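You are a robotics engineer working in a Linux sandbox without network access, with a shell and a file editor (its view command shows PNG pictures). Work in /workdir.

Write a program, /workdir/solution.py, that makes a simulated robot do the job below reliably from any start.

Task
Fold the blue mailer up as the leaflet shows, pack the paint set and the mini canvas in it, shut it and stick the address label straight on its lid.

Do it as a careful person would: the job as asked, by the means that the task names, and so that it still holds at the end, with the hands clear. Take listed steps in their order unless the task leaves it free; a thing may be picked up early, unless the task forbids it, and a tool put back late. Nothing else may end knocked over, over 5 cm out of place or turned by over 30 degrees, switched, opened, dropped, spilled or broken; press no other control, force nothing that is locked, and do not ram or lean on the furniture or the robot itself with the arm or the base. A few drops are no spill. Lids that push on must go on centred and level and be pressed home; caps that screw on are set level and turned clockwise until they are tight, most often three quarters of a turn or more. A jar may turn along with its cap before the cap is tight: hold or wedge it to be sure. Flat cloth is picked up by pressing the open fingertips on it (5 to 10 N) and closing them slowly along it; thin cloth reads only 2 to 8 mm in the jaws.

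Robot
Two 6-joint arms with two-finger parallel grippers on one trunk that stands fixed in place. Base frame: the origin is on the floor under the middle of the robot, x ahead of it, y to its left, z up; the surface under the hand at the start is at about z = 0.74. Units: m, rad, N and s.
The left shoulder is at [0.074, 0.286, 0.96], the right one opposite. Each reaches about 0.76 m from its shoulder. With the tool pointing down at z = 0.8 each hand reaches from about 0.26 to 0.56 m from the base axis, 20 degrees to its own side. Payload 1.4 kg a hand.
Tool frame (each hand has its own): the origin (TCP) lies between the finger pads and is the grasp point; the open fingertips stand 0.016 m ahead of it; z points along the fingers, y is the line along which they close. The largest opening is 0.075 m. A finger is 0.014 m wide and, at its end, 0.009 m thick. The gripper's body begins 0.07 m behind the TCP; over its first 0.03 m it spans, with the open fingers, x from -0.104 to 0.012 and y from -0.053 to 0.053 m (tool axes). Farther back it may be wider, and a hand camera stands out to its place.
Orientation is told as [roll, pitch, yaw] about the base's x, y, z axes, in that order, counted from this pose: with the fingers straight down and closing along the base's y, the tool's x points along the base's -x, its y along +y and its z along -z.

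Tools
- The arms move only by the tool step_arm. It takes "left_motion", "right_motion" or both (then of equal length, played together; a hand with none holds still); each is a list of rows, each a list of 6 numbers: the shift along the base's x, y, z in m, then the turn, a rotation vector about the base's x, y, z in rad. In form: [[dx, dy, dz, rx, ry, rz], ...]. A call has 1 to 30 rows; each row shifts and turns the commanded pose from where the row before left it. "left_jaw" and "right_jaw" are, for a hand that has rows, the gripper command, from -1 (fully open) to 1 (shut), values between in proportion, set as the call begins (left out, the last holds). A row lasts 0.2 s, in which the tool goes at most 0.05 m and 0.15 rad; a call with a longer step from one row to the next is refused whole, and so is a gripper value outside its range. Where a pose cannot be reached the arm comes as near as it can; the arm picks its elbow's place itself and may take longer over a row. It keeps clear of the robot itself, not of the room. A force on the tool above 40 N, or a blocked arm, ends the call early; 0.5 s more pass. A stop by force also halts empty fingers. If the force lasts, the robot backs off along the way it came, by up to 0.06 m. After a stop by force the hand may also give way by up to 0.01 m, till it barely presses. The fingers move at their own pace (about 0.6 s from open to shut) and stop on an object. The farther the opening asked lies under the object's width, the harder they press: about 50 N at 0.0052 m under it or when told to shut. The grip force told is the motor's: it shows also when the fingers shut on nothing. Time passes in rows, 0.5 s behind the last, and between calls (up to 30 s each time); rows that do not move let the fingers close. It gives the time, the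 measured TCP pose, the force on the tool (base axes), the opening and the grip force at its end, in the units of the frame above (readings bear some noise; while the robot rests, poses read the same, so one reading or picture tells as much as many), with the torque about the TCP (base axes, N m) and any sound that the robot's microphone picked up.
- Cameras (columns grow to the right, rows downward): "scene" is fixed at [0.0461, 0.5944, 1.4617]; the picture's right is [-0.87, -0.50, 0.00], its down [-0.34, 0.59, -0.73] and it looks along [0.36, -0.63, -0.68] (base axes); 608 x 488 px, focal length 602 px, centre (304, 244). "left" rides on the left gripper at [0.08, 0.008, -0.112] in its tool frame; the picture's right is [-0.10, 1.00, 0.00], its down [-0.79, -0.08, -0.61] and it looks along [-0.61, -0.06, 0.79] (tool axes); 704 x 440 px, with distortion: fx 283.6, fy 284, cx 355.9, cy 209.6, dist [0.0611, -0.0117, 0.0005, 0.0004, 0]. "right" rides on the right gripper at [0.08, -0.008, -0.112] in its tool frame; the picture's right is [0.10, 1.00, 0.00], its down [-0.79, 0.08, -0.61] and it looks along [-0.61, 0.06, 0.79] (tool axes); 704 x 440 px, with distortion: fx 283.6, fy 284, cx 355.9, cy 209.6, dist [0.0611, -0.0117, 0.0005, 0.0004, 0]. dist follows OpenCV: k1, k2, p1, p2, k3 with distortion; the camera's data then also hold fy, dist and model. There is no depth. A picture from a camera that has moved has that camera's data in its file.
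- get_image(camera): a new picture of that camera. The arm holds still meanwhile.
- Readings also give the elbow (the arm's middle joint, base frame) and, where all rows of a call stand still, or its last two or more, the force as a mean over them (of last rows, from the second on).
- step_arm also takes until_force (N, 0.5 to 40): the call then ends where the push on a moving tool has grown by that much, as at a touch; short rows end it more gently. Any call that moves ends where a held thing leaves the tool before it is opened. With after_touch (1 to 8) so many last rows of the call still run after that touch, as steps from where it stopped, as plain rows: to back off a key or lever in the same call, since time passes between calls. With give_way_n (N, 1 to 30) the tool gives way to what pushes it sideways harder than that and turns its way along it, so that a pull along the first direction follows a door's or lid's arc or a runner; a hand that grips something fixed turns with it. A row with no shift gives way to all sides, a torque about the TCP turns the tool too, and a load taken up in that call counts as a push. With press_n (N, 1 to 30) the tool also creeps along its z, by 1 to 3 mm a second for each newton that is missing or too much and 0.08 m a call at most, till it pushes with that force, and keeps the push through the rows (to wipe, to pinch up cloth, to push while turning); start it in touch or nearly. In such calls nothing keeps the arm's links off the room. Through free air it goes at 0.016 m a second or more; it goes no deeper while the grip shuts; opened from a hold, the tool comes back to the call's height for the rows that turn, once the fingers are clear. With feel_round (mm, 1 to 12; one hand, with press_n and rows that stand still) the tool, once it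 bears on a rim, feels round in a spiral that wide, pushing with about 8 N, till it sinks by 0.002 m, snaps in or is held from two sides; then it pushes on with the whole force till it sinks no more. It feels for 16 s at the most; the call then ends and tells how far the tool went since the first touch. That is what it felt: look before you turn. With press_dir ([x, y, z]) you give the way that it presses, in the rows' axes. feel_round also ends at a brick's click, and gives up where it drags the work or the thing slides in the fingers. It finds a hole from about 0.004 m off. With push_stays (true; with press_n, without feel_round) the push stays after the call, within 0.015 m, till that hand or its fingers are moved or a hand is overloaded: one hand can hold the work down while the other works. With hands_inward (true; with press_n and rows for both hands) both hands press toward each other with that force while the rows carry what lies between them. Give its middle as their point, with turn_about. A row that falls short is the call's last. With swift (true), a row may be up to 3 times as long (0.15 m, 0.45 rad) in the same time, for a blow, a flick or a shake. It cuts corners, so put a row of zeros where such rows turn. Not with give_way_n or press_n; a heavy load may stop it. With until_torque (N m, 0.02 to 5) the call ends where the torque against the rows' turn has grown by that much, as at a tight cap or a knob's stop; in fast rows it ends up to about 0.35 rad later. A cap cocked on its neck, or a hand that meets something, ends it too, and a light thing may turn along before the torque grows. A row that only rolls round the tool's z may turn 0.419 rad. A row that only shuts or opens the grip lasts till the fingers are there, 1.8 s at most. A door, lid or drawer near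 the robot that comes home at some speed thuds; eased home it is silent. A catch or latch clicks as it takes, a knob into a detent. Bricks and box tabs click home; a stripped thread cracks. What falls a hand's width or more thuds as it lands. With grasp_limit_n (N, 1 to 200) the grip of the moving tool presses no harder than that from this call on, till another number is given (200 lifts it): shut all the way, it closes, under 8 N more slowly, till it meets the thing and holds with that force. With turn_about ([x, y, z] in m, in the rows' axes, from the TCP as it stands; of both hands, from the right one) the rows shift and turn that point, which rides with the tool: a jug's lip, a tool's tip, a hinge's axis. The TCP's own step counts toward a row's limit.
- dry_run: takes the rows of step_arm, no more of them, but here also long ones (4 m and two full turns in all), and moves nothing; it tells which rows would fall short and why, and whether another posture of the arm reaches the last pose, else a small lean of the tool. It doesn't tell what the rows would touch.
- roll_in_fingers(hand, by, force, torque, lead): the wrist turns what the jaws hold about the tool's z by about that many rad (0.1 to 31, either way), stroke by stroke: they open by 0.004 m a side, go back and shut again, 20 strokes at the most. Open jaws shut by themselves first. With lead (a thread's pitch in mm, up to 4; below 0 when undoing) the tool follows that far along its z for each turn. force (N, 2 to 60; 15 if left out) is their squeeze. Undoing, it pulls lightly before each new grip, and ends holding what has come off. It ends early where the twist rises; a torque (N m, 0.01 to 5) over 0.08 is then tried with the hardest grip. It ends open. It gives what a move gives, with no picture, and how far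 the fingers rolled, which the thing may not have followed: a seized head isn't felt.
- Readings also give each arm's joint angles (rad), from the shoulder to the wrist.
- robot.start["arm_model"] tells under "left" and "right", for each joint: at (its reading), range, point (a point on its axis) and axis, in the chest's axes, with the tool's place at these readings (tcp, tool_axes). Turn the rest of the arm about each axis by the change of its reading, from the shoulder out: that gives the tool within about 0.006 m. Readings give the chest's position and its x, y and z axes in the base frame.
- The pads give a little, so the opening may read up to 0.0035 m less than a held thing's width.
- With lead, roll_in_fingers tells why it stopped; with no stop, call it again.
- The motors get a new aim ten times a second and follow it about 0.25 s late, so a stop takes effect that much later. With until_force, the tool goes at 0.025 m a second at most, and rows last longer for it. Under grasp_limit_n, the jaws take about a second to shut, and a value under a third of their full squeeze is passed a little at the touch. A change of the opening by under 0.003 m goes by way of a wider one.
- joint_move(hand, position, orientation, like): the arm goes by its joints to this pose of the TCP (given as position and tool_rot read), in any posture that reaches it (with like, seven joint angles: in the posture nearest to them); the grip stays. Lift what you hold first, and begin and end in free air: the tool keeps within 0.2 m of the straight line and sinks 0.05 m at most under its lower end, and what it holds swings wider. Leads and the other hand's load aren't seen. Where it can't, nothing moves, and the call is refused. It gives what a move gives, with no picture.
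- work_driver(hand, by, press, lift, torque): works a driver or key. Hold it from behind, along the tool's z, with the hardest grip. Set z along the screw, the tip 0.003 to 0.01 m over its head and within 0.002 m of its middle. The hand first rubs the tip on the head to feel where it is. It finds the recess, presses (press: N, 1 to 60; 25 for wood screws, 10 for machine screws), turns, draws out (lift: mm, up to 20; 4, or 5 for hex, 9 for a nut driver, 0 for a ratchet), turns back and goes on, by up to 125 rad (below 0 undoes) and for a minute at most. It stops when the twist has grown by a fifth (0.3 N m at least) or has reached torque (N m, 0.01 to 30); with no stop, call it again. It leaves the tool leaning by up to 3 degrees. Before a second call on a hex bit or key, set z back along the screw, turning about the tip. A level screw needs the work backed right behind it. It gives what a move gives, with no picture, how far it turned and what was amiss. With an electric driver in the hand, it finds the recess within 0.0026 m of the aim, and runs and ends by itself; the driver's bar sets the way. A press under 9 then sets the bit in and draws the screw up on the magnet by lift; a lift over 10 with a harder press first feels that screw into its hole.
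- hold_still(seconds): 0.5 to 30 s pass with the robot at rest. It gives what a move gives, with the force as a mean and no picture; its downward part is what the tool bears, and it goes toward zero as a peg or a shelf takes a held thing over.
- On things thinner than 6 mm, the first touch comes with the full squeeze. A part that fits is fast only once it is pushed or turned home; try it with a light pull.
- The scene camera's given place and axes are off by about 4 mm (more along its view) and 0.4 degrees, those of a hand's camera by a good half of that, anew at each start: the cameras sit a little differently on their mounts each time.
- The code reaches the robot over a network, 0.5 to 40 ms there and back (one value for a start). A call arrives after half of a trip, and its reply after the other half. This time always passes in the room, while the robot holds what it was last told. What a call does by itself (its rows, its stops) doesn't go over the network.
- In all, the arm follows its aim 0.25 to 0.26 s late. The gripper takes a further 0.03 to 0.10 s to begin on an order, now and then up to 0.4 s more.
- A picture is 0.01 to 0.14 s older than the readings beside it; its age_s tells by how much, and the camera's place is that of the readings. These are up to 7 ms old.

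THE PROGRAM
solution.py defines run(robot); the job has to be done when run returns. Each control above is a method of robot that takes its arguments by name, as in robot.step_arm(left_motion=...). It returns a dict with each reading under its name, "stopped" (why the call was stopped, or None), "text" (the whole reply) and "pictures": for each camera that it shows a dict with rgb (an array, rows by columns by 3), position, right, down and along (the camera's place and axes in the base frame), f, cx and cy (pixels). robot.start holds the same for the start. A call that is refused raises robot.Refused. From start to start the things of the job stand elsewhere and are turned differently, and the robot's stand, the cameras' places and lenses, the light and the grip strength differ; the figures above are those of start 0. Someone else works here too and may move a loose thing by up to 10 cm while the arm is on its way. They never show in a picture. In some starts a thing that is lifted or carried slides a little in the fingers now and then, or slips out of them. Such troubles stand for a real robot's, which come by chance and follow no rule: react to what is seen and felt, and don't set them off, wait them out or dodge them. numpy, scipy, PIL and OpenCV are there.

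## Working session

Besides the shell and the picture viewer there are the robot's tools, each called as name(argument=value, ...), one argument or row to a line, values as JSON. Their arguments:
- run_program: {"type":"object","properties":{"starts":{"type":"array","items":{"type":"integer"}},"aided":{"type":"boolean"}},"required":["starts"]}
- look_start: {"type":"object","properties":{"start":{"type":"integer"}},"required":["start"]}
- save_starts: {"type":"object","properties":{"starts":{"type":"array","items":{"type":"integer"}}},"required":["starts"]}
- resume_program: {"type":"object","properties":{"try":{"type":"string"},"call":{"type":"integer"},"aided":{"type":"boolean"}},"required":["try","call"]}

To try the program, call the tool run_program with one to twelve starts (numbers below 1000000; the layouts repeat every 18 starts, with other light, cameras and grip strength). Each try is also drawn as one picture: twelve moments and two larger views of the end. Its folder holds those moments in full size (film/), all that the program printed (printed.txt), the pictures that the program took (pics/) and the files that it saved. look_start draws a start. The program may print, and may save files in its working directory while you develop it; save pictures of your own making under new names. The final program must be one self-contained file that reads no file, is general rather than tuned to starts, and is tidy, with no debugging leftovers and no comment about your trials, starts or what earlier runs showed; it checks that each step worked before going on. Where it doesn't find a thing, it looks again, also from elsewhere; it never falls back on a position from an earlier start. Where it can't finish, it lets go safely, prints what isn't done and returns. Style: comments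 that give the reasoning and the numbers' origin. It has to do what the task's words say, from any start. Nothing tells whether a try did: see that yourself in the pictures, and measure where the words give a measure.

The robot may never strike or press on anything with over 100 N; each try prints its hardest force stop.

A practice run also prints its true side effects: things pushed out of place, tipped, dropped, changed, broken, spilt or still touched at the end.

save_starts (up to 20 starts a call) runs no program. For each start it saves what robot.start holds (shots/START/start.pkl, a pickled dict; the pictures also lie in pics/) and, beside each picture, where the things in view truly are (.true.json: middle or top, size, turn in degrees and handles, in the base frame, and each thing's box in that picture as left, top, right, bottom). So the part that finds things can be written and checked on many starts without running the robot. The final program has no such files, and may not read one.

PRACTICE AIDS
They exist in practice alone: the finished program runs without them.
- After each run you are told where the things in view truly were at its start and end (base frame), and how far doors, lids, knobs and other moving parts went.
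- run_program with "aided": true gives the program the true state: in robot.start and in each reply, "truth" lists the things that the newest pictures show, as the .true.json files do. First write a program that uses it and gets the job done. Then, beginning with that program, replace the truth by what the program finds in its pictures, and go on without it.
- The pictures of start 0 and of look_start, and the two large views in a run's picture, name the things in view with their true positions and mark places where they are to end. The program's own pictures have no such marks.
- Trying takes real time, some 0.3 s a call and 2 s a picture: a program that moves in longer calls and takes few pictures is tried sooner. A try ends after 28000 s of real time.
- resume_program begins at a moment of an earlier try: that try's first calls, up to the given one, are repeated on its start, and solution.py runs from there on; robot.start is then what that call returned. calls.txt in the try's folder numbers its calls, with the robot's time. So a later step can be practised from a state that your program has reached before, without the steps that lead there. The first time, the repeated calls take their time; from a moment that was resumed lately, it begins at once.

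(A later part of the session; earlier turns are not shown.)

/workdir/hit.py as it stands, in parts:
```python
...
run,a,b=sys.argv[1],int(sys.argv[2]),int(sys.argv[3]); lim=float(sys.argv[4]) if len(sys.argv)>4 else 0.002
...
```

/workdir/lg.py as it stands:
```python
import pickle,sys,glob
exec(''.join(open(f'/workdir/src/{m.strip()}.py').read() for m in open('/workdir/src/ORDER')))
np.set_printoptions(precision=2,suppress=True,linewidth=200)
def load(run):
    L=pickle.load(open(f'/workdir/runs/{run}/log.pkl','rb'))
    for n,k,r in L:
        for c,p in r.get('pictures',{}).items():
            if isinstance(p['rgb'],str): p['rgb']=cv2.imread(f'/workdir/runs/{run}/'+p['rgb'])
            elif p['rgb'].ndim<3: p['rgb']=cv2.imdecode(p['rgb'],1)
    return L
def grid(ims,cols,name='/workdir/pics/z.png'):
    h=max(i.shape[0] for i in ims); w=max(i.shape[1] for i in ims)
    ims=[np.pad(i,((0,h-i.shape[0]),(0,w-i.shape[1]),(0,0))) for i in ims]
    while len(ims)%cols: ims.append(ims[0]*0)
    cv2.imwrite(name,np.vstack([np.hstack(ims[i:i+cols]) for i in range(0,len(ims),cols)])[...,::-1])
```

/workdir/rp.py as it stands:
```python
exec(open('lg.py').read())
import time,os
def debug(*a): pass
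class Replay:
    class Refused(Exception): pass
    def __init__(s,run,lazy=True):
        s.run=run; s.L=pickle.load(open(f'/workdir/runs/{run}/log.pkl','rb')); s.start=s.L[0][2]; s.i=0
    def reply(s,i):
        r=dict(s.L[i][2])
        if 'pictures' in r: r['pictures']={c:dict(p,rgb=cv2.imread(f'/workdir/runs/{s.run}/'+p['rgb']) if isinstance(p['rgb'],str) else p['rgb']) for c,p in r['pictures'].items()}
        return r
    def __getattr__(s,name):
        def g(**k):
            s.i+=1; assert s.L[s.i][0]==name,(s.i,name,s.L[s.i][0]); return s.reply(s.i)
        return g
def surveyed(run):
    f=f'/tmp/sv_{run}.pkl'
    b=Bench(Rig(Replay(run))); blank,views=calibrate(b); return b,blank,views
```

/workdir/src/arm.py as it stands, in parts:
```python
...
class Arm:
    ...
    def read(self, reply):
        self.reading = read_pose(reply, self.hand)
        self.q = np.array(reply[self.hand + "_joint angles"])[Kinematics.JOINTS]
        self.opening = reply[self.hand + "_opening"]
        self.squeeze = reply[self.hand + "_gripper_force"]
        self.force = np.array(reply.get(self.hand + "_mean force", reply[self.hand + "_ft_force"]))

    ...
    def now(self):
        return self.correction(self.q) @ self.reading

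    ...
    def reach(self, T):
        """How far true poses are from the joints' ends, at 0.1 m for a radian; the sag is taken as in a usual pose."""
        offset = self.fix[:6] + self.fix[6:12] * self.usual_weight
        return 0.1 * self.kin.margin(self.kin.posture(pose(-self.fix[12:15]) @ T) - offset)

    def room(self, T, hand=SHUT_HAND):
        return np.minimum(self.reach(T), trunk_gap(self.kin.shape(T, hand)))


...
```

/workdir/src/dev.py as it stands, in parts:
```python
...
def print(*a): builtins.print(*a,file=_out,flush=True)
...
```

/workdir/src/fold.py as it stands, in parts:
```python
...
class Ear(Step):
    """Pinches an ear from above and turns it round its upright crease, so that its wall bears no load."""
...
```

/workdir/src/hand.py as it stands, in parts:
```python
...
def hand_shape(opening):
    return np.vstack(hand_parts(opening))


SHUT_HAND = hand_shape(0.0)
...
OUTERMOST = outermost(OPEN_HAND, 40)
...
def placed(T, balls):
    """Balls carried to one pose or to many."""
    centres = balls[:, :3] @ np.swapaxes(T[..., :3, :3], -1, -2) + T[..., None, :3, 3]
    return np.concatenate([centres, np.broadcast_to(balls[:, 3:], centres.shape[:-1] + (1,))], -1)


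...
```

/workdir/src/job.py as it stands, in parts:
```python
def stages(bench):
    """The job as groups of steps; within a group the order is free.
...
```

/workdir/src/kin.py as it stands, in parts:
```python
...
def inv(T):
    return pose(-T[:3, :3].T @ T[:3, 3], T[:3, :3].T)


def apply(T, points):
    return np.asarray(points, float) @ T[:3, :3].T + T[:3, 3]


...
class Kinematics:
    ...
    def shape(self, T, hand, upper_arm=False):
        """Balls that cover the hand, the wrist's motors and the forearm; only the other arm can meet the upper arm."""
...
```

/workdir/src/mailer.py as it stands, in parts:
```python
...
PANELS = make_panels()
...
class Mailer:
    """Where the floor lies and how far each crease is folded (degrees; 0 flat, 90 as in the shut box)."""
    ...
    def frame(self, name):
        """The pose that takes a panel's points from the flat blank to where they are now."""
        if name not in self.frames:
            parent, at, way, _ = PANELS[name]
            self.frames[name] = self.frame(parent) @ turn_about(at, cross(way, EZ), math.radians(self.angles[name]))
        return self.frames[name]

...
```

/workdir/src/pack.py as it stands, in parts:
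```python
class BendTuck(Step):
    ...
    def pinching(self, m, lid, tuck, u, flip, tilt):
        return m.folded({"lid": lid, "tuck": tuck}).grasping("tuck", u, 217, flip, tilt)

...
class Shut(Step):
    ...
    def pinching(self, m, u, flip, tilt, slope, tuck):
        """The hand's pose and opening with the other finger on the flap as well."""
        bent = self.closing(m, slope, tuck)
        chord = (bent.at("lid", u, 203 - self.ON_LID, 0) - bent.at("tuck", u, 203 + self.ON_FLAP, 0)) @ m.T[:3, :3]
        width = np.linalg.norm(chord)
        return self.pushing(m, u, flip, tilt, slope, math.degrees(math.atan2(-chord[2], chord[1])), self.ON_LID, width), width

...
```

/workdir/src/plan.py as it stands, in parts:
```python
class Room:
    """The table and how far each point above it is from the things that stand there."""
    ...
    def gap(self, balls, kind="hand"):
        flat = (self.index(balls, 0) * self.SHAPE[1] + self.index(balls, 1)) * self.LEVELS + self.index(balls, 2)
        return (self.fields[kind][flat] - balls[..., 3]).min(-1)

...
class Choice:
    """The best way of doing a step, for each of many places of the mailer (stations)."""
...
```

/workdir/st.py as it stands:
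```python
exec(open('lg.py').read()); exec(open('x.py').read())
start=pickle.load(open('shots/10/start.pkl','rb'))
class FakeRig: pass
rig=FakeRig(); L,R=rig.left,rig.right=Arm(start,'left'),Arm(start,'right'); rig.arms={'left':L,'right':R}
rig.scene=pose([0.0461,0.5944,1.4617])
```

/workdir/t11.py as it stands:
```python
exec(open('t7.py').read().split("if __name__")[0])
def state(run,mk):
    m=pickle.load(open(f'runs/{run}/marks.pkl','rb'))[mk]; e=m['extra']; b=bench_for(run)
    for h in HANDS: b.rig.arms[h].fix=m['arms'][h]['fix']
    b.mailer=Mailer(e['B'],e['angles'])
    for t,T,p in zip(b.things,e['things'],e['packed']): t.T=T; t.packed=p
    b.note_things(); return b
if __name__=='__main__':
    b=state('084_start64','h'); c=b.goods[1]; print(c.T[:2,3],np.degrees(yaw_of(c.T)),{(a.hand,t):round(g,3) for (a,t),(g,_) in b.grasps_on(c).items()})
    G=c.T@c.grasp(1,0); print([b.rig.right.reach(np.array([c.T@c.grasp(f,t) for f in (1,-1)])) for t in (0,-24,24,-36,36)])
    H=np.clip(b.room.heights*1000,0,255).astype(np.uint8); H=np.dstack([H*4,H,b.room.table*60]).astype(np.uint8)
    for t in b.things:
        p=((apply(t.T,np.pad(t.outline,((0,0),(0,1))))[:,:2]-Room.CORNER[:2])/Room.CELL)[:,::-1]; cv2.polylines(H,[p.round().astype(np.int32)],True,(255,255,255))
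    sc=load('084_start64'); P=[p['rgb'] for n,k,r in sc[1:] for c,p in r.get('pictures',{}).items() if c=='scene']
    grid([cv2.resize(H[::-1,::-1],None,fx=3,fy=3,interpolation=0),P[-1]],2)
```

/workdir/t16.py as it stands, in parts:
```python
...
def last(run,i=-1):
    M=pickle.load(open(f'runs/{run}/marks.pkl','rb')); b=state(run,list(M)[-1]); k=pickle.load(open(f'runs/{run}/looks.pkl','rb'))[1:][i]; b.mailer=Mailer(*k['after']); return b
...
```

View /workdir/runs/086_start79/film.png

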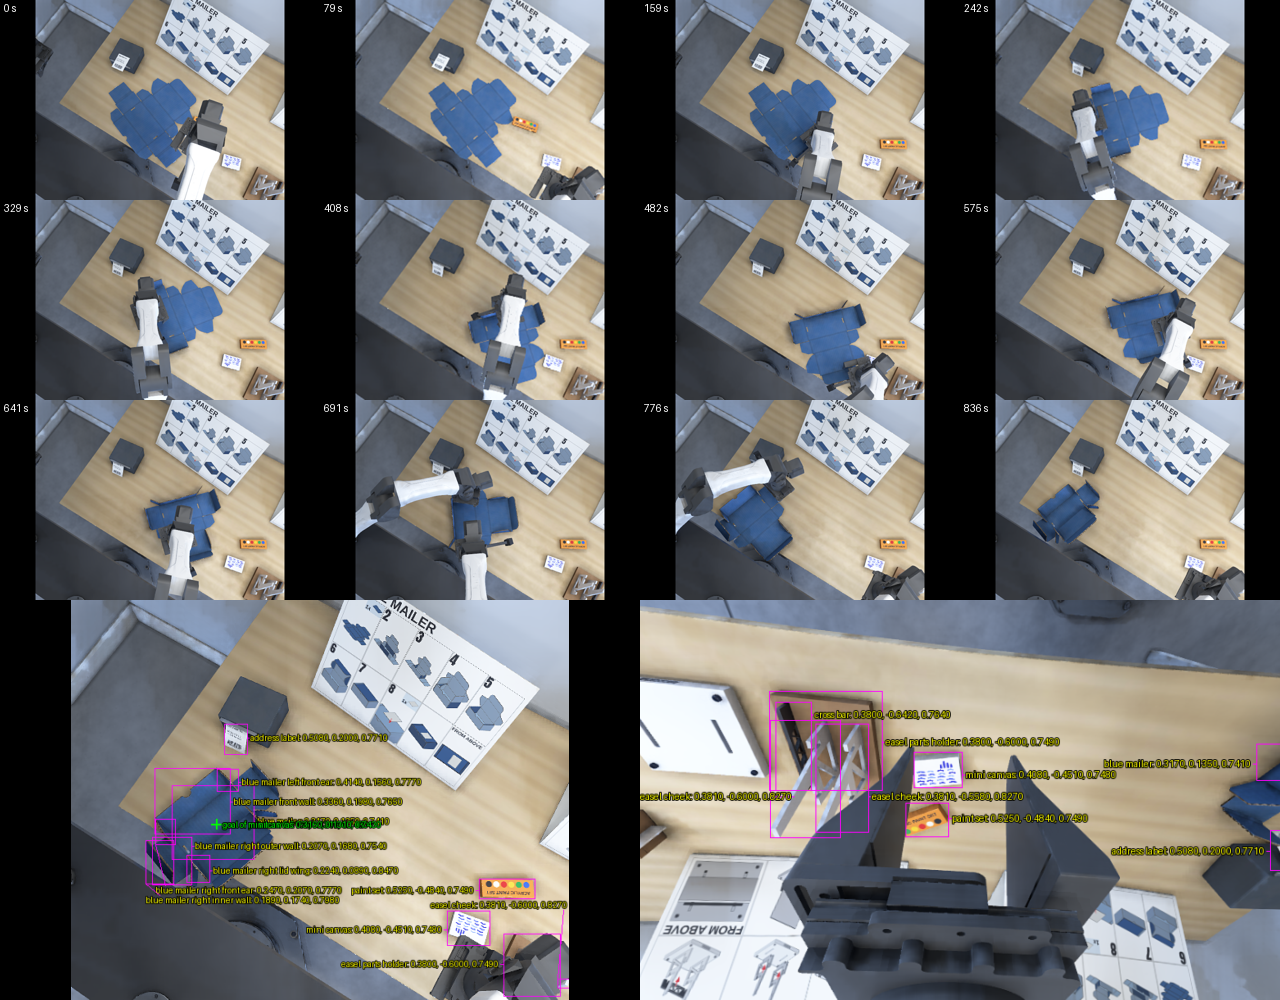

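```bash
cd /workdir && export OMP_NUM_THREADS=1 OPENBLAS_NUM_THREADS=1 && cat t14.py t15.py; cat > t19.py <<'E'
import pickle,sys
for run in sys.argv[1:]:
    L=pickle.load(open(f'runs/{run}/log.pkl','rb')); last={}
    for n,k,r in L:
        for t in r.get('truth',[]):
            if 'centre' in t and not t['name'].startswith('blue'):
                key=(t['name'],round(t['centre'][1]*50) if 'cheek' in t['name'] else 0)
                if key in last and max(abs(a-b) for a,b in zip(last[key][0],t['centre']))>0.003 and not (last[key][2] ): print(run,t['name'],last[key][1],'->',r.get('n'),round(r['t']),last[key][0],t['centre'],t['tilt']); last[key]=(t['centre'],r.get('n'),1)
                elif key not in last or not last[key][2]: last[key]=(last[key][0] if key in last else t['centre'],r.get('n'),0)
E
python3 t19.py $(ls runs | grep 086_); cat > t20.py <<'E'
exec(open('st.py').read())
m=Mailer(np.eye(4),{'front':90,('top',1):50,('inner',1):38,('front ear',1):-38,('front ear',-1):86})
e=Ear('front',1)
for flip in (1,-1):
  for e.OUT,e.UP in ((35,31),(30,34),(35,37),(39,31),(39,35)):
    row=[]
    for tilt in (-28,-21,-14,-7,0,8,18):
        P=np.array([e.pinching(m,a,flip,tilt) for a in np.linspace(-38,146,30)]); B=placed(P,SHUT_HAND)
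        g=lambda names:round(1000*m.gap(B,[k for k in PANELS if k not in names]).min())
        row.append(f"{tilt}:{g([('inner',1)])}/{g(['front'])}/{g([('front ear',-1)])}")
    print(flip,e.OUT,e.UP,'  '.join(row))
E
python3 t20.py; grep -h "turn a" runs/08[3456]_*/out.txt | sed 's/np.float64//g' | awk '{print $4,$9,$10,$11}' | sed 's/\(\.[0-9][0-9][0-9]\)[0-9]*/\1/' | sort | uniq -c | sort -k1nr | head -20
```

```text
exec(open('rp.py').read())
run=sys.argv[1]; L=pickle.load(open(f'runs/{run}/log.pkl','rb'))
if len(sys.argv)==2:
    for i,(n,k,r) in enumerate(L):
        if r.get('stopped') or 'out of reach' in r.get('text',''): print(i,n,str(r.get('stopped'))[:70])
else:
    for i in range(int(sys.argv[2]),int(sys.argv[3])):
        n,k,r=L[i]; o=[i,n[:5]]
        if n=='get_image': continue
        for h in HANDS:
            m=k.get(h+'_motion')
            o+=['|',len(m) if m else '-',(np.sum(m,0)[:3]*1000).round().astype(int) if m else '',(np.array(r[h+'_position'])*1000).round().astype(int),np.array(r[h+'_ft_force']).round().astype(int),round(r[h+'_opening']*1000)]
        print(*o,'STOP'*bool(r.get('stopped')),'MEET'*('meet the' in r['text']))
exec(open('lk.py').read())
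ims=[]
for a in sys.argv[1:]:
    run,pat,*k=a.split(':'); Lk=Looks(run); idx=[i for i,x in enumerate(Lk.K) if x['cams'][0][0]>=int(pat)][int(k[0]) if k else 0]
    m=Mailer(*Lk.K[idx]['after'])
    for c in Lk.cams(idx):
        im=c.rgb.copy()
        if c.arm is None:
            p=c.project(m.T[:3,3]).astype(int); im=np.pad(im,((150,150),(150,150),(0,0)))[p[1]+150-110:p[1]+150+110,p[0]+150-130:p[0]+150+130]; im=cv2.resize(im,None,fx=2,fy=2,interpolation=cv2.INTER_CUBIC)
        ims.append(im)
grid(ims,2)
086_start75 paint set 791 -> 792 1197 [0.485, -0.377, 0.749] [0.483, -0.376, 0.819] 0
086_start75 mini canvas 806 -> 807 1217 [0.346, -0.29, 0.748] [0.346, -0.291, 0.82] 0
086_start75 address label 881 -> 882 1342 [0.406, 0.266, 0.815] [0.42, 0.263, 0.825] 0
086_start76 leaflet 623 -> 702 1100 [0.723, 0.044, 0.873] [0.698, -0.665, 0.873] 0
086_start76 paint set 706 -> 707 1106 [0.488, -0.398, 0.749] [0.487, -0.397, 0.818] 0
086_start76 mini canvas 722 -> 723 1132 [0.471, -0.295, 0.748] [0.472, -0.294, 0.819] 0
086_start76 address label 791 -> 792 1279 [0.465, 0.283, 0.815] [0.468, 0.283, 0.823] 0
086_start77 mini canvas 73 -> 74 87 [0.441, -0.152, 0.748] [0.441, -0.152, 0.82] 0
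086_start77 paint set 670 -> 671 1022 [0.453, -0.285, 0.749] [0.45, -0.284, 0.819] 1
086_start78 paint set 266 -> 267 321 [0.489, -0.286, 0.749] [0.491, -0.29, 0.749] 0
086_start79 paint set 75 -> 76 88 [0.493, -0.265, 0.75] [0.493, -0.265, 0.822] 2
086_start79 address label 138 -> 139 166 [0.53, 0.19, 0.815] [0.53, 0.19, 0.811] 0
086_start79 mini canvas 323 -> 324 401 [0.409, -0.436, 0.748] [0.409, -0.439, 0.748] 0
086_start80 paint set 685 -> 686 1067 [0.423, -0.217, 0.749] [0.424, -0.217, 0.819] 0
086_start80 mini canvas 700 -> 701 1090 [0.323, -0.234, 0.748] [0.321, -0.235, 0.821] 0
086_start80 address label 750 -> 751 1182 [0.511, 0.295, 0.815] [0.512, 0.296, 0.821] 0
086_start81 paint set 77 -> 78 99 [0.506, -0.414, 0.749] [0.506, -0.414, 0.82] 0
086_start81 mini canvas 89 -> 90 117 [0.354, -0.437, 0.748] [0.355, -0.442, 0.749] 0
086_start82 paint set 628 -> 629 962 [0.496, -0.4, 0.749] [0.497, -0.399, 0.819] 0
086_start82 mini canvas 643 -> 644 981 [0.255, -0.41, 0.748] [0.256, -0.411, 0.821] 0
086_start82 address label 701 -> 702 1102 [0.353, 0.245, 0.815] [0.364, 0.244, 0.825] 0
1 35 31 -28:17/-3/63  -21:12/-3/82  -14:7/0/90  -7:2/2/78  0:-3/4/65  8:-3/7/51  18:-3/9/36
1 30 34 -28:23/-3/61  -21:18/-2/80  -14:13/-1/95  -7:8/1/83  0:2/2/70  8:-2/4/55  18:-3/6/39
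1 35 37 -28:19/-1/67  -21:15/1/86  -14:11/2/95  -7:6/4/83  0:1/5/70  8:-3/7/55  18:-3/9/40
1 39 31 -28:14/-3/66  -21:9/-1/85  -14:4/2/88  -7:-1/4/76  0:-3/6/63  8:-3/9/50  18:-3/11/35
1 39 35 -28:15/-1/69  -21:11/2/87  -14:7/4/91  -7:3/6/79  0:-1/7/67  8:-3/9/52  18:-3/11/38
-1 35 31 -28:3/-5/65  -21:12/-3/76  -14:18/-3/85  -7:18/-3/96  0:23/-3/107  8:19/-3/107  18:12/-1/90
-1 30 34 -28:8/-3/62  -21:16/-3/73  -14:20/-3/82  -7:19/-3/93  0:28/-3/105  8:24/-3/110  18:17/-1/92
-1 35 37 -28:8/-3/67  -21:18/-3/78  -14:19/-3/87  -7:24/-3/98  0:24/-2/110  8:20/0/112  18:14/2/94
-1 39 31 -28:2/-5/69  -21:11/-3/80  -14:18/-3/88  -7:20/-3/99  0:20/-3/110  8:15/-2/107  18:9/1/90
-1 39 35 -28:5/-3/70  -21:14/-3/81  -14:18/-3/90  -7:20/-3/100  0:20/-3/112  8:15/-1/109  18:10/4/93
     19 back 0.080, 1, -7)
     18 back 0.080, -1, -7)
     14 back 0.080, -1, 0)
      8 back 0.080, 1, 0)
      8 front 0.022, 1, 0)
      7 front 0.022, -1, 18)
      7 front 0.080, -1, 0)
      6 front 0.022, 1, 18)
      6 front 0.080, 1, 0)
      5 front 0.022, -1, -7)
      4 front 0.047, 1, 18)
      4 front 0.080, -1, -7)
      4 front 0.080, 1, -7)
      3 back 0.047, 1, -7)
      3 front 0.080, -1, 18)
      2 front 0.022, -1, 0)
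      2 front 0.022, 1, -14)
      2 front 0.022, 1, -7)
      2 front 0.047, -1, 0)
      2 front 0.080, 1, 18)
```

```bash
cd /workdir && export OMP_NUM_THREADS=1 OPENBLAS_NUM_THREADS=1 && python3 t14.py 086_start79 133 143; cat > t21.py <<'E'
exec(open('t11.py').read().rsplit("if __name"+"__",1)[0])
run='086_start79'; b=state(run,'a'); L=pickle.load(open(f'runs/{run}/log.pkl','rb'))
for i in range(136,142):
    n,k,r=L[i]; a=b.rig.left; a.read(r); B=a.kin.shape(a.now(),hand_shape(a.opening)); p=apply(inv(b.label.T),B[:,:3])-[0,0,0.075]
    d=np.linalg.norm(np.maximum(np.abs(p)-[0.027,0.035,0],0),axis=1)-B[:,3]; j=d.argmin(); print(i,j,len(B),round(d[j]*1000),p[j]*1000,b.room.gap(B)*1000,[t['centre'] for t in r['truth'] if t['name']=='address label'])
E
python3 t21.py; ./l 086_start77 | tail -32 | cut -c1-170;  ./l 086_start78 | tail -12 | cut -c1-170; ./l 086_start75 | grep -B3 -A6 '!!' | cut -c1-170
```

```text
133 step_ | -  [254 414 980] [ 0  0 -1] 75 | 3 [ 0 -1  9] [ 320 -182  766] [ 2  1 -1] 75  
136 step_ | -  [254 414 980] [0 0 0] 75 | 3 [ 1  0 75] [ 322 -180  840] [ 0 -1 -3] 75  
137 step_ | -  [254 414 980] [0 0 0] 75 | 7 [ -66 -245  142] [ 259 -426  982] [3 0 1] 75  
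138 step_ | 9 [ 147 -274 -148] [399 139 836] [0 0 2] 75 | -  [ 258 -427  982] [ 1 -1 -1] 75  
139 step_ | 3 [  2   3 -69] [401 144 767] [-1  0  2] 75 | -  [ 258 -427  982] [ 1 -1  0] 75  
140 step_ | 2 [ -3   5 -20] [400 145 755] [ 1 -4 20] 75 | -  [ 258 -427  982] [ 2 -1 -1] 75  
141 step_ | 2 [ 0  1 -1] [400 147 755] [ 2 -2 21] 69 | -  [ 258 -427  982] [ 1 -1 -1] 75  
142 step_ | 2 [0 0 0] [400 147 755] [ 2 -1 22] 69 | -  [ 258 -427  982] [ 1 -1 -1] 75  
136 21 177 294 [-182.62 -174.17  210.49] 97.41799998283386 [[0.53, 0.19, 0.815]]
137 21 177 294 [-182.52 -174.18  210.49] 97.41799998283386 [[0.53, 0.19, 0.815]]
138 63 177 56 [  8.72 -74.34  42.88] 67.58214193582535 [[0.53, 0.19, 0.815]]
139 71 177 4 [ 14.82 -28.5   -5.8 ] 15.500000074505806 [[0.53, 0.19, 0.811]]
140 110 177 -3 [ 28.05 -32.82   3.39] 11.635943531990051 [[0.535, 0.19, 0.806]]
141 110 177 -4 [ 26.92 -33.01   2.73] 11.635943531990051 [[0.535, 0.19, 0.806]]
-- pack the canvas right (1, -36)
 quality canvas 0.763
 find canvas [-400. -95. 0.] [-5. 0.] -1 0
 quality canvas 0.592
 find canvas [ 5. 0. 21.] packed [-0. 3.] 0 0
 look 0 0.40 [0.49 0.04] 85 | 
== mark i 695
 t 1052 cpu 113
station [0.38 0.03] 48 [15.73] 54.389
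 slide left front 9
 look 0 0.60 [0.37 0.02] 48 | fw=88 
-- shut the lid right (-25, 1, -15) ((1, 25), (35, 28), 225)
 over [86.1, 53.1, 75.6, 94.4, 91.1, 87.6] [ -7. 104.] [-6. 0. 2.] 75 0 [ 2. -1.] 
 insist [86.1, 47.9, 75.6, 94.4, 91.1, 87.6] [ 4. 104.] [-4. -0. 2.] 75 0 [ 2. -1.] 
 tuck 136 None 50 [-1.26 0.18 -1.5 ] [86.1, 47.0, 80.3, 94.4, 91.1, 87.6] [ 5. 104.] [3. 0. 1.] 51 0 [ 2. -1.] 
 tuck 137 98 42 [-0.63 -1.25 -0.57] [86.1, 49.1, 97.0, 94.4, 91.1, 87.6] [ 3. 104.] [-3. -2. 2.] 43 1 [ 1. -1.] 
 tuck 138 118 34 [-0.51 0.1 -1.58] [86.1, 51.4, 124.2, 94.4, 91.1, 87.6] [ 3. 101.] [ 2. -3. 3.] 32 2 [ 2. -1.] 
 tuck 148 118 34 [-0.08 2.02 0.17] [86.1, 55.4, 128.3, 94.4, 91.1, 87.6] [-1. 95.] [-5. 2. 1.] 34 3 [ 2. -1.] 
 tuck 158 116 35 [0.28 1.17 0.31] [86.1, 63.6, 123.5, 94.4, 91.1, 87.6] [-6. 87.] [-0. 2. 3.] 39 4 [ 1. -1.] 
 open [86.1, 74.7, 98.1, 94.4, 91.1, 83.2] [-8. 78.] [6. 1. 2.] 47 1 [ 1. -1.] 
 open [86.1, 76.5, 97.5, 94.4, 91.1, 83.2] [-8. 76.] [-5. 4. 3.] 75 0 [ 1. -1.] 
 home 4 [86.1, 91.6, 87.9, 94.4, 91.1, 83.2] [-10. 60.] [ 2. -2. 18.] 75 0 [ 1. -1.] 
 home 10 [86.1, 91.6, 87.9, 94.4, 91.1, 83.2] [-10. 58.] [-1. -1. 26.] 75 0 [ 1. -1.] 
 free [86.1, 82.7, 94.4, 94.3, 91.1, 83.2] [-14. 110.] [-1. -0. -3.] 75 0 [ 1. -1.] 
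 look 0 0.49 [0.38 0.02] 48 lid=85 tuck=91 | fw=83 l=82 rlw=91 tf=94 
 look 1 0.53 [0.38 0.02] 48 lid=83 tuck=88 ?backE- | bw=91 
 look 2 0.48 [0.38 0.02] 48 lid=84 tuck=91 ERR front:83/92 | 
== mark j 737
 t 1149 cpu 142
== mark z 737
 t 1149 cpu 145
Stopped because there is no room to stick the label on. Not done: stick the label on, press the label down.
station [ 0.35 -0.18] -141 [21.25] 38.414
 slide right ('outer', -1) 5
 look 0 0.45 [ 0.35 -0.17] -141 | 
-- bend the tuck flap right (25, 1, -15) ((-1, -35), (215, 15), 0)
 tuck [ 27.2 136.2 60.4] [ 2. -2. 1.] bw=86 liw=95 lwt=84 l=-91 tf=129
 look 0 0.59 [ 0.35 -0.18] -141 lid=-64 tuck=81 ?tuck | l=-61 tf=76 
 look 1 0.46 [ 0.35 -0.18] -141 lid=-61 tuck=80 | 
== mark g 719
 t 1062 cpu 96
== mark z 719
 t 1062 cpu 110
Stopped because there is no room to pack the paint set. Not done: pack the paint set, pack the canvas, shut the lid, stick the label on, press the label down.
 look 1 0.49 [ 0.43 -0.01] 156 tuck=87 ?wing- | 
 look 2 0.47 [ 0.43 -0.01] 156 backE+=-5 ?wing+ ERR wing+:87/96 inner+:74/86 | 
-- fold the back wall right (25, 1, -20) (('floor', 25, -18), (-21.801, 10.770), 0)
!! the jaws missed the lid
 look 0 0.58 [ 0.44 -0.01] 156 back=1 lid=-5 tuck=51 backE+=-1 backE-=-7 ?wing+ ERR wing+:87/97 inner+:74/86 | tf=43 
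 look 1 0.46 [ 0.44 -0.01] 156 back=0 lid=-1 tuck=48 backE+=2 wing+=86 backE-=-5 | 
station [ 0.47 -0.04] 164 [11.88] 28.146
 slide right ('wing', -1) 3
 look 0 0.53 [ 0.47 -0.03] 163 ?wing- | 
 look 1 0.43 [ 0.47 -0.03] 163 | 
--
-- fold the back wall right (25, 1, -20) (('floor', 45, -18), (-21.801, 10.770), 0)
 stop 1 stopped in row 7 (right hand):  at 50
 stop 0 stopped in row 1 (right hand):  at 43
!! stopped in row 1 (right hand):  at 43 N 
 look 0 0.52 [0.47 0.03] 171 back=0 lid=-1 tuck=48 backE+=7 backE-=-12 ERR inner+:112/145 | 
 look 1 0.45 [0.47 0.03] 171 back=0 lid=-0 tuck=47 backE+=7 backE-=-8 ERR inner-:72/83 backE-:1/-8 | 
station [0.44 0.06] 171 [11.88] 27.828
 slide right ('wing', -1) 3
 look 0 0.56 [0.44 0.05] 171 ERR backE-:1/-8 | 
-- fold the back wall right (-25, 1, 0) (('floor', 25, -18), (-90.0, 4.0), 0)
--
 quality label 0.261
 quality label 0.578
 find label [-156. -284. 0.] [-0. 0.] 0 0
!! the label has been moved
 look 0 0.71 [ 0.45 -0.06] -144 ?floor,tuck ERR pos 4,0 | 
 look 1 0.64 [ 0.44 -0.05] -144 ?frontE+ ERR front:83/91 | 
 look 2 0.60 [ 0.44 -0.05] -144 ?frontE+ ERR front:83/91 | 
-- stick the label on left (0, 1, 35) (None, ((90.0), 30), 270)
 quality label 0.724
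 find label [-154. -284. 0.] [-0. 0.] 0 0
```

```bash
cd /workdir && export OMP_NUM_THREADS=1 OPENBLAS_NUM_THREADS=1 && for r in 086_start75 086_start76 086_start77 086_start80 086_start82 084_start56; do echo $r; ./l $r | grep -E "^ (over|tuck 138|tuck 148|tuck 158|open|home 10|free \[..\..,)" | cut -c1-130; done; cat > t22.py <<'E'
import pickle,sys
for run in sys.argv[1:]:
    L=pickle.load(open(f'runs/{run}/log.pkl','rb')); last=None; o=[]
    for n,k,r in L[-110:]:
        T={t['name']:t.get('now') for t in r.get('truth',[])}
        v=(T.get('blue mailer lid'),T.get('blue mailer front wall'))
        if v[0] and v[0]>70 and v[0]!=last: o.append(f"{round(r['t'])}:{v[0]}/{v[1]}"); last=v[0]
    print(run,*o)
E
python3 t22.py 086_start75 086_start76 086_start77 086_start80 086_start82
```

```text
086_start75
 over [87.6, 53.2, 76.1, 88.8, 88.1, 87.6] [ -8. 105.] [-1. 0. 4.] 75 0 [-0. 0.] 
 tuck 138 118 34 [-0.27 3.89 -0.8 ] [87.6, 46.1, 120.0, 88.8, 88.1, 87.5] [ 9. 103.] [ 6. -0. 2.] 38 1 [1. 0.] 
 tuck 148 118 34 [-0.64 1.44 -0.07] [87.6, 55.3, 123.6, 88.8, 88.1, 87.5] [-2. 95.] [2. 0. 4.] 34 3 [1. 0.] 
 tuck 158 116 35 [-0.47 0.2 0.3 ] [87.6, 64.4, 120.7, 88.9, 88.5, 87.5] [-7. 87.] [4. 1. 1.] 38 4 [1. 0.] 
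 open [87.6, 75.6, 97.6, 89.0, 88.6, 82.7] [-9. 76.] [-0. 0. 0.] 47 1 [1. 0.] 
 open [87.6, 77.0, 97.0, 89.0, 88.7, 82.7] [-9. 74.] [0. 2. 4.] 75 1 [ 1. -1.] 
 home 10 [87.6, 91.6, 87.8, 89.1, 88.7, 82.7] [-9. 55.] [-1. -1. 25.] 75 0 [ 1. -1.] 
 free [87.6, 83.0, 94.0, 89.1, 89.1, 82.7] [-13. 111.] [ 0. -1. -2.] 75 0 [ 2. -0.] 
086_start76
 over [85.1, 55.3, 74.7, 88.1, 95.2, 87.9] [ -5. 107.] [0. 1. 3.] 75 0 [-0. -1.] 
 tuck 138 118 34 [-2.77 1.04 0.57] [85.1, 54.5, 108.7, 88.2, 95.2, 87.9] [ 5. 104.] [-6. -0. -0.] 34 1 [-3. 4.] 
 tuck 148 118 34 [-1.49 1.26 0.02] [85.1, 62.4, 108.2, 88.3, 95.2, 87.9] [-2. 95.] [-5. 2. 2.] 34 1 [-3. 4.] 
 tuck 158 116 35 [-0.82 1.8 1.18] [85.1, 69.5, 107.9, 88.5, 95.2, 88.0] [-7. 87.] [-8. 4. 2.] 35 2 [-4. 5.] 
 open [85.1, 78.1, 97.1, 88.7, 95.1, 83.8] [-4. 77.] [ 8. -2. 2.] 47 1 [-4. 5.] 
 open [85.1, 79.4, 96.4, 88.7, 95.1, 83.8] [-5. 75.] [-4. 5. 2.] 75 0 [-4. 5.] 
 home 10 [85.1, 91.5, 87.9, 88.7, 95.1, 83.8] [-2. 58.] [-1. -1. 26.] 75 0 [-4. 5.] 
 free [91.3, 91.5, 87.9, 88.7, 95.1, 83.8] [-12. 109.] [ 1. -1. -3.] 75 0 [-3. 6.] 
086_start77
 over [86.1, 53.1, 75.6, 94.4, 91.1, 87.6] [ -7. 104.] [-6. 0. 2.] 75 0 [ 2. -1.] 
 tuck 138 118 34 [-0.51 0.1 -1.58] [86.1, 51.4, 124.2, 94.4, 91.1, 87.6] [ 3. 101.] [ 2. -3. 3.] 32 2 [ 2. -1.] 
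 tuck 148 118 34 [-0.08 2.02 0.17] [86.1, 55.4, 128.3, 94.4, 91.1, 87.6] [-1. 95.] [-5. 2. 1.] 34 3 [ 2. -1.] 
 tuck 158 116 35 [0.28 1.17 0.31] [86.1, 63.6, 123.5, 94.4, 91.1, 87.6] [-6. 87.] [-0. 2. 3.] 39 4 [ 1. -1.] 
 open [86.1, 74.7, 98.1, 94.4, 91.1, 83.2] [-8. 78.] [6. 1. 2.] 47 1 [ 1. -1.] 
 open [86.1, 76.5, 97.5, 94.4, 91.1, 83.2] [-8. 76.] [-5. 4. 3.] 75 0 [ 1. -1.] 
 home 10 [86.1, 91.6, 87.9, 94.4, 91.1, 83.2] [-10. 58.] [-1. -1. 26.] 75 0 [ 1. -1.] 
 free [86.1, 82.7, 94.4, 94.3, 91.1, 83.2] [-14. 110.] [-1. -0. -3.] 75 0 [ 1. -1.] 
086_start80
 over [84.8, 56.4, 75.7, 90.7, 95.1, 87.7] [ -7. 106.] [0. 0. 3.] 75 0 [-0. -0.] 
 tuck 138 118 34 [-0.55 -1.04 -1. ] [84.8, 52.6, 116.9, 90.6, 95.1, 87.7] [ 3. 102.] [-5. -3. 3.] 34 1 [-0. -0.] 
 tuck 148 118 34 [-0.39 0.57 0.32] [84.8, 61.5, 119.0, 90.6, 95.1, 87.7] [-2. 95.] [ 2. -4. 0.] 34 1 [-1. 0.] 
 tuck 158 116 35 [0.04 1.81 1.39] [84.8, 64.9, 122.1, 90.6, 95.1, 87.7] [-7. 87.] [-5. 1. 2.] 35 2 [-0. 1.] 
 open [84.8, 72.4, 101.3, 90.6, 95.1, 87.1] [-6. 80.] [7. 1. 0.] 47 1 [-1. 0.] 
 open [84.8, 75.1, 100.2, 90.6, 95.1, 87.1] [-6. 76.] [-2. 3. 4.] 75 0 [-1. 0.] 
 home 10 [84.8, 91.5, 88.0, 90.6, 95.1, 87.1] [-8. 58.] [ 0. -1. 22.] 75 0 [-1. 0.] 
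 free [91.3, 91.5, 88.0, 90.6, 95.1, 87.1] [-12. 111.] [-0. -0. -2.] 75 0 [-1. 0.] 
086_start82
 over [82.6, 52.1, 75.3, 88.0, 88.8, 87.6] [ -4. 107.] [-0. 0. 3.] 75 0 [-1. 2.] 
 tuck 138 118 34 [-0.32 1.26 -0.83] [82.6, 50.1, 116.0, 88.1, 88.8, 87.6] [ 6. 103.] [ 3. -6. 1.] 37 1 [-2. 2.] 
 tuck 148 118 34 [-1.07 2.56 0.52] [82.6, 56.2, 124.7, 88.2, 88.9, 87.6] [-1. 96.] [-3. 4. 2.] 34 2 [-2. 2.] 
 tuck 158 116 35 [-1.11 1.69 0.45] [82.6, 66.0, 123.1, 88.4, 88.9, 87.6] [-7. 86.] [-3. 7. 2.] 35 3 [-2. 2.] 
 open [82.6, 72.7, 100.0, 88.6, 89.0, 85.1] [-4. 80.] [ 3. -3. 3.] 47 1 [-2. 2.] 
 open [82.6, 75.0, 99.1, 88.6, 89.0, 85.1] [-3. 77.] [-1. 5. 3.] 75 0 [-2. 2.] 
 home 10 [82.6, 91.5, 87.9, 89.0, 89.1, 85.1] [-2. 59.] [ 0. -2. 26.] 75 0 [-2. 2.] 
 free [82.6, 88.7, 90.5, 89.0, 89.1, 85.1] [-14. 110.] [ 1. -0. -2.] 75 0 [-2. 2.] 
084_start56
 over [81.6, -73.8, 71.1, 87.6, 87.9, 87.9] [ -8. 104.] [3. 1. 1.] 75 0 [ 0. -0.] 
 tuck 138 122 32 [81.6, -73.8, 71.1, 87.6, 87.9, 87.9] [-1. 97.] [ 5. 2. -0.] 32 0 [1. 1.] 
 tuck 148 122 32 [81.6, -73.8, 71.1, 87.6, 87.9, 87.9] [-9. 88.] [ 5. 4. -0.] 32 0 [1. 1.] 
 open [81.6, -73.8, 71.1, 87.6, 87.9, 83.7] [-11. 74.] [ 2. 1. -1.] 44 0 [1. 1.] 
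 open [81.6, -73.8, 71.1, 87.6, 87.9, 83.7] [-13. 74.] [-6. -3. -1.] 75 0 [1. 1.] 
 free [81.6, -73.8, 71.1, 87.6, 87.9, 83.7] [-14. 110.] [-2. -2. -1.] 75 0 [1. 1.] 
086_start75 1260:75.6/82.7 1261:77.0/82.7 1262:91.6/82.7 1280:83.0/82.7 1353:82.9/82.7 1354:82.8/82.7 1355:86.5/82.7 1357:88.2/82.7 1359:88.6/82.7 1360:88.7/82.7 1361:86.5/82.7 1377:85.1/82.7 1383:89.5/82.7 1384:86.4/82.7 1390:91.5/82.7 1395:86.1/82.7
086_start76 1224:78.1/83.8 1225:79.4/83.8 1226:91.5/83.8 1246:91.4/83.8 1291:89.3/83.8 1294:91.5/83.8 1294:91.6/83.8 1297:91.5/83.8 1324:91.6/83.8 1329:91.7/83.8
086_start77 1117:74.7/83.2 1118:76.5/83.2 1119:91.6/83.2 1135:91.5/83.2 1136:82.7/83.2 1138:82.5/83.2
086_start80 1130:72.4/87.1 1131:75.1/87.1 1132:91.5/87.1 1151:91.4/87.1 1195:91.2/87.1 1198:91.5/87.1
086_start82 1050:72.7/85.1 1051:75.0/85.1 1052:91.5/85.1 1070:88.7/85.1 1071:88.6/85.1 1113:88.0/85.1 1114:87.6/85.1 1115:91.5/85.1 1121:88.7/85.1 1132:88.9/85.1 1138:88.8/85.1 1144:91.5/85.1 1148:88.7/85.1
```

```bash
cd /workdir && export OMP_NUM_THREADS=1 OPENBLAS_NUM_THREADS=1 && cat > t23.py <<'E'
exec(open("t16.py").read().rsplit("if __name"+"__",1)[0])
def show(b):
    H=np.clip(b.room.heights*1000,0,255).astype(np.uint8); H=np.dstack([np.minimum(H,63)*4,H,b.room.table*60]).astype(np.uint8); H=cv2.resize(H,None,fx=4,fy=4,interpolation=0)
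    px=lambda P:((P[:,:2]-Room.CORNER[:2])/Room.CELL*4+2)[:,::-1].round().astype(np.int32)
    for t in b.things: cv2.polylines(H,[px(apply(t.T,np.pad(t.outline,((0,0),(0,1)))))],True,(255,255,255))
    for k in PANELS: cv2.polylines(H,[px(apply(b.mailer.frame(k),np.pad(PANELS[k][3],((0,0),(0,1)))))],True,(0,255,255))
    return H[::-1,::-1]
if __name__=='__main__':
  b=state('086_start81','z'); m=b.mailer
  for s in stages(b)[0]:
    c=Choice(s,b); print(s.flap,'space',c.space*1000,'work',c.work.max()*1000)
    for w in c.ways:
        T=m.T@w.poses
        for a in b.arms: print('   ',a.hand,w.how,round(w.cost*1000),(a.reach(T)*1000).round(),(b.room.gap(a.kin.shape(T,w.shape[OUTERMOST]),a.hand)*1000).round()) if (a.reach(T)>-0.03).all() else 0
  grid([show(b),cv2.imread('runs/086_start81/film/'+sorted(os.listdir('runs/086_start81/film'))[-3])[...,::-1]],2)
E
python3 t23.py
```

```text
front space [109.5] work -66.8209
tuck space [67.5] work -35.42587
('top', 1) space [95.5] work -100.0
('top', -1) space [148.13] work -8.653272
    right (-22, 1) 0 [ 27.  26.  -9. -22.  28.] [ 91.  73. 109. 124. 109.]
    right (22, 1) 0 [ 40.  40.  -9. -21.  40.] [104.  91. 133. 145. 119.]
    right (22, -1) 0 [ 77.  85. -12. -27.  82.] [ 79.  64. 135. 114.  92.]
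('wing', 1) space [81.5] work -47.413967
('wing', -1) space [192.98] work -0.37715977
```

View /workdir/pics/z.png

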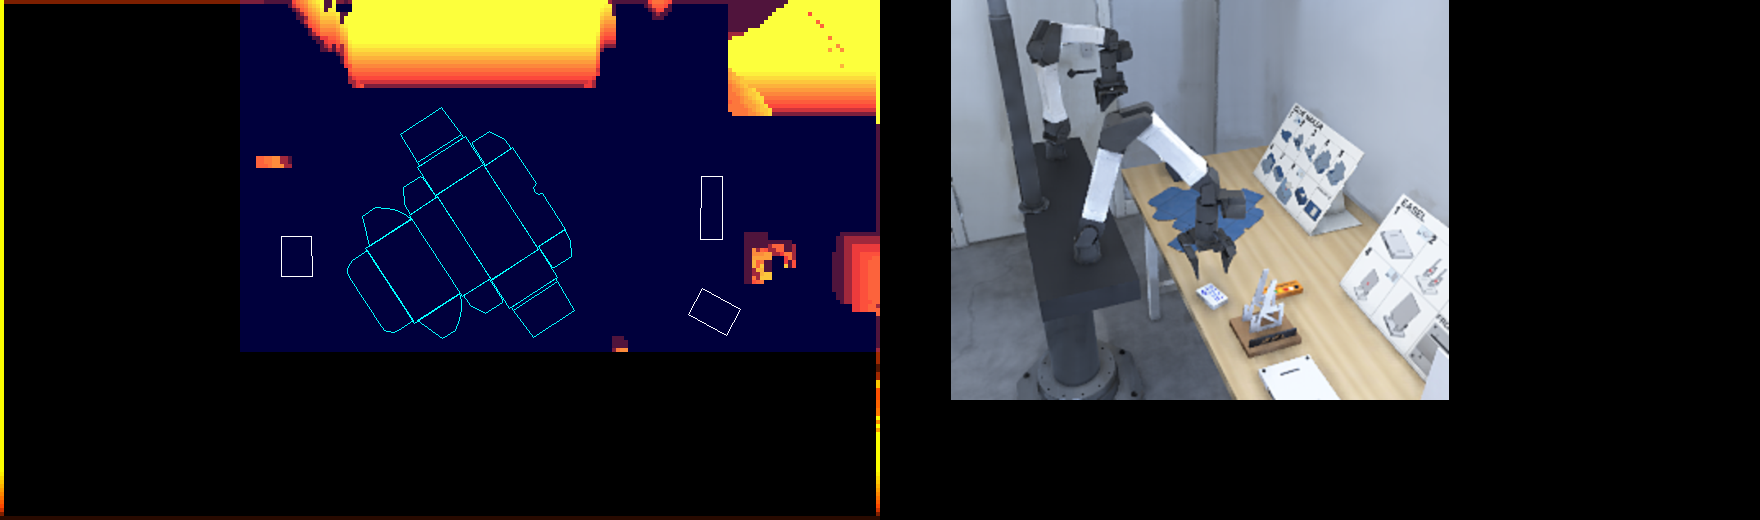

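```bash
cd /workdir && ls old | head -40; grep -l "presses=True" old/*/plan.py; grep -n -i -B2 -A8 "presses=True" $(grep -l "presses=True" old/*/plan.py | tail -1) | head -40; grep -il "drag" e*.py | tail; grep -h "slide\|drag" runs/0[4567]*/out.txt | grep -v "^   drag" | cut -c1-120 | head -20
```

```text
arm.py
blank.py
cal1.py
cal2.py
dev.py
e10.py
e11.py
e12.py
e13.py
e14.py
e15.py
e16.py
e17.py
e8.py
e9.py
exp1.py
exp10.py
exp11.py
exp12.py
exp13.py
exp14.py
exp15.py
exp16.py
exp17.py
exp2.py
exp3.py
exp4.py
exp5.py
exp6.py
exp7.py
exp8.py
exp9.py
kin.py
kin_scalar.py
see.py
src_075
src_076
src_077
src_079
src_080
old/src_076/plan.py
old/src_077/plan.py
old/src_079/plan.py
old/src_080/plan.py
218-            for facing in range(0, 360, 90):
219-                G = with_tip(m.at(name, 0, v, 0 if shut else 3), m.leaning(0, 0, facing))
220:                ways.append(Way([shifted(G, 0.04 * EZ), G], OPEN_HAND, (name, 0.065), presses=True))
221-    return ways
222-
223-
224-class Routes:
225-    """The stations that the mailer can be slid to, with what it takes to get there."""
226-    STEP = (0.015, 0.015, math.radians(7.5))
227-    REGRASP = 25   # as costly as so many steps
228-
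e21.py
e48.py
    self.slide(arm, way, stations)
  File "solution.py", line 1148, in slide
    b.slide(a,w,st); print('drag',v,st[-1][:2,3],np.degrees(yaw_of(st[-1])),b.mailer.T[:2,3]); b.look(a); print(b.mailer
  File "solution.py", line 1399, in slide
   slide [88.3 25.3 12.6] [2. 3. 2.] 9.1 15 low=0 lwt=24 [0.395, -0.157] 69.0 1  
   slide [85.4 19.7 22.1] [-1. -1. 19.] 8.1 33  [0.401, 0.044] 80.0 1  
   slide [102.3  30.7  17.1] [ 7. -0. 13.] 11.0 18  [0.395, -0.101] 76.0   
```

```bash
cd /workdir && sed -n 208,221p old/src_080/plan.py; cat e48.py | head -20; grep -l "^drag" runs/*/out.txt; for f in $(grep -l "^drag" runs/*/out.txt); do grep -A2 "^drag" $f | cut -c1-150 | head -12; done; diff <(sed -n '/^def handles/,/^class Routes/p' old/src_080/plan.py) <(sed -n '/^def handles/,/^class Routes/p' old/src_081/plan.py)
```

```text
        G, own = m.folded({name: m.angles[name] + turn}).grasping(name, u, v, flip, tilt), [name]
        if name[0] == "outer":
            G, own = shifted(G, 0.0034 * m.way(name, 0, 0, 1)), [key for key in PANELS if key[1] == name[1]]
        poses, width = [shifted(G, -0.055 * G[:3, 2]), G], 0.028 + 0.001 * abs(turn)
        if m.gap(placed(np.array(poses), hand_shape(width)), own).min() > 0.005:
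            # A pull on the front wall could bend it open again while nothing holds it.
            ways.append(Way(poses, hand_shape(width), (name, width), abs(tilt) * 1e-4 + 0.002 * (name == "front")))
    if not ways:
        shut = m.slope("lid") > 170
        for name, v in [("lid", 156)] if shut else [("floor", 0), ("lid", 156)] if m.angles["back"] < 10 else []:
            for facing in range(0, 360, 90):
                G = with_tip(m.at(name, 0, v, 0 if shut else 3), m.leaning(0, 0, facing))
                ways.append(Way([shifted(G, 0.04 * EZ), G], OPEN_HAND, (name, 0.065), presses=True))
    return ways
def pinch(psi,beta,flip,y=-0.024):
    R=rot(-math.radians(beta)*EX)
    edge=np.array([0,-0.014,0.075])
    return tool(edge+R@[0,y+0.014,0],R@rot(math.radians(psi)*EZ)@EY,flip*R@EZ)
def label_test(b,beta):
    rig=b.rig; L,R=rig.left,rig.right; T=b.label.T
    watch(b,R,apply(T,[0,-0.02,0.075]),-T[:3,0])
    G=T@pinch(0,beta,1); b.note_things(without=b.label)
    b.travel(L,G@pose([0,0,-0.04]),0.04); label_note(b,L,'before')
    rig.move({L:G},speed=0.05); label_note(b,L,'at')
    rig.play({L:[L.aim]*6},{L:0},grasp_limit_n=20); label_note(b,L,'shut')
    out=-T[:3,1]
    for k,d in enumerate([0.005*out+0.015*EZ,-0.005*out+0.04*EZ,-0.01*out+0.07*EZ,0.0*out+0.1*EZ]):
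        rig.move({L:shifted(G,d)},speed=0.04); label_note(b,L,'lift',k)
    b.note_things(); keep(b,'l')
    b.park(R)
    spot=b.mailer.at('floor',0,0,3); A=pinch(0,45,1); opts=[]
    for yaw in range(0,360,30):
        P=pose(spot-0.075*EZ,rot(math.radians(yaw)*EZ)@T[:3,:3]); opts.append((min(0.02,L.room(P@A),L.room(shifted(P@A,0.09*EZ)))-1e-5*min(yaw,360-yaw),yaw,P))
    P=max(opts)[2]; print('place',spot,np.degrees(yaw_of(P)))
runs/013_start7/out.txt
runs/014_start7/out.txt
dragged [ 11.17 -35.16   1.15] [-2.42  8.58 18.75] 0.0744  [0.334, -0.026, 0.741] -111.0 0
off [340.21  38.58 194.31] [-0.75 -0.28 -1.7 ] 0.075  [0.331, -0.026, 0.742] -111.0 0
== mark a 68
dragged [-10.27  48.16   4.61] [-3.8  7.3] [-2.7  3.3  2.8] 75.0  [0.323, -0.026, 0.742] -111.0 0 
off [-5.61 44.39 30.22] [-2.6  6.1] [-1.7  2.4 -3. ] 75.1  [0.323, -0.026, 0.742] -111.0 0 
press [-16.1   69.23   5.21] [-2.6  5.8] [ 0.8 -1.4  1.9] 75.1  [0.323, -0.026, 0.742] -111.0 0 
dragged [-8.77 46.09  4.56] [-3.5  6.9] [-3.7  3.7  1.2] 75.0  [0.31, -0.026, 0.742] -112.0 0 
off [-5.94 44.78 31.96] [-2.6  6.1] [-1.   0.3 -2.5] 75.1  [0.31, -0.026, 0.742] -112.0 0 
== mark a 87
18,23d17
<     if not ways:
<         shut = m.slope("lid") > 170
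<         for name, v in [("lid", 156)] if shut else [("floor", 0), ("lid", 156)] if m.angles["back"] < 10 else []:
<             for facing in range(0, 360, 90):
<                 G = with_tip(m.at(name, 0, v, 0 if shut else 3), m.leaning(0, 0, facing))
<                 ways.append(Way([shifted(G, 0.04 * EZ), G], OPEN_HAND, (name, 0.065), presses=True))
```

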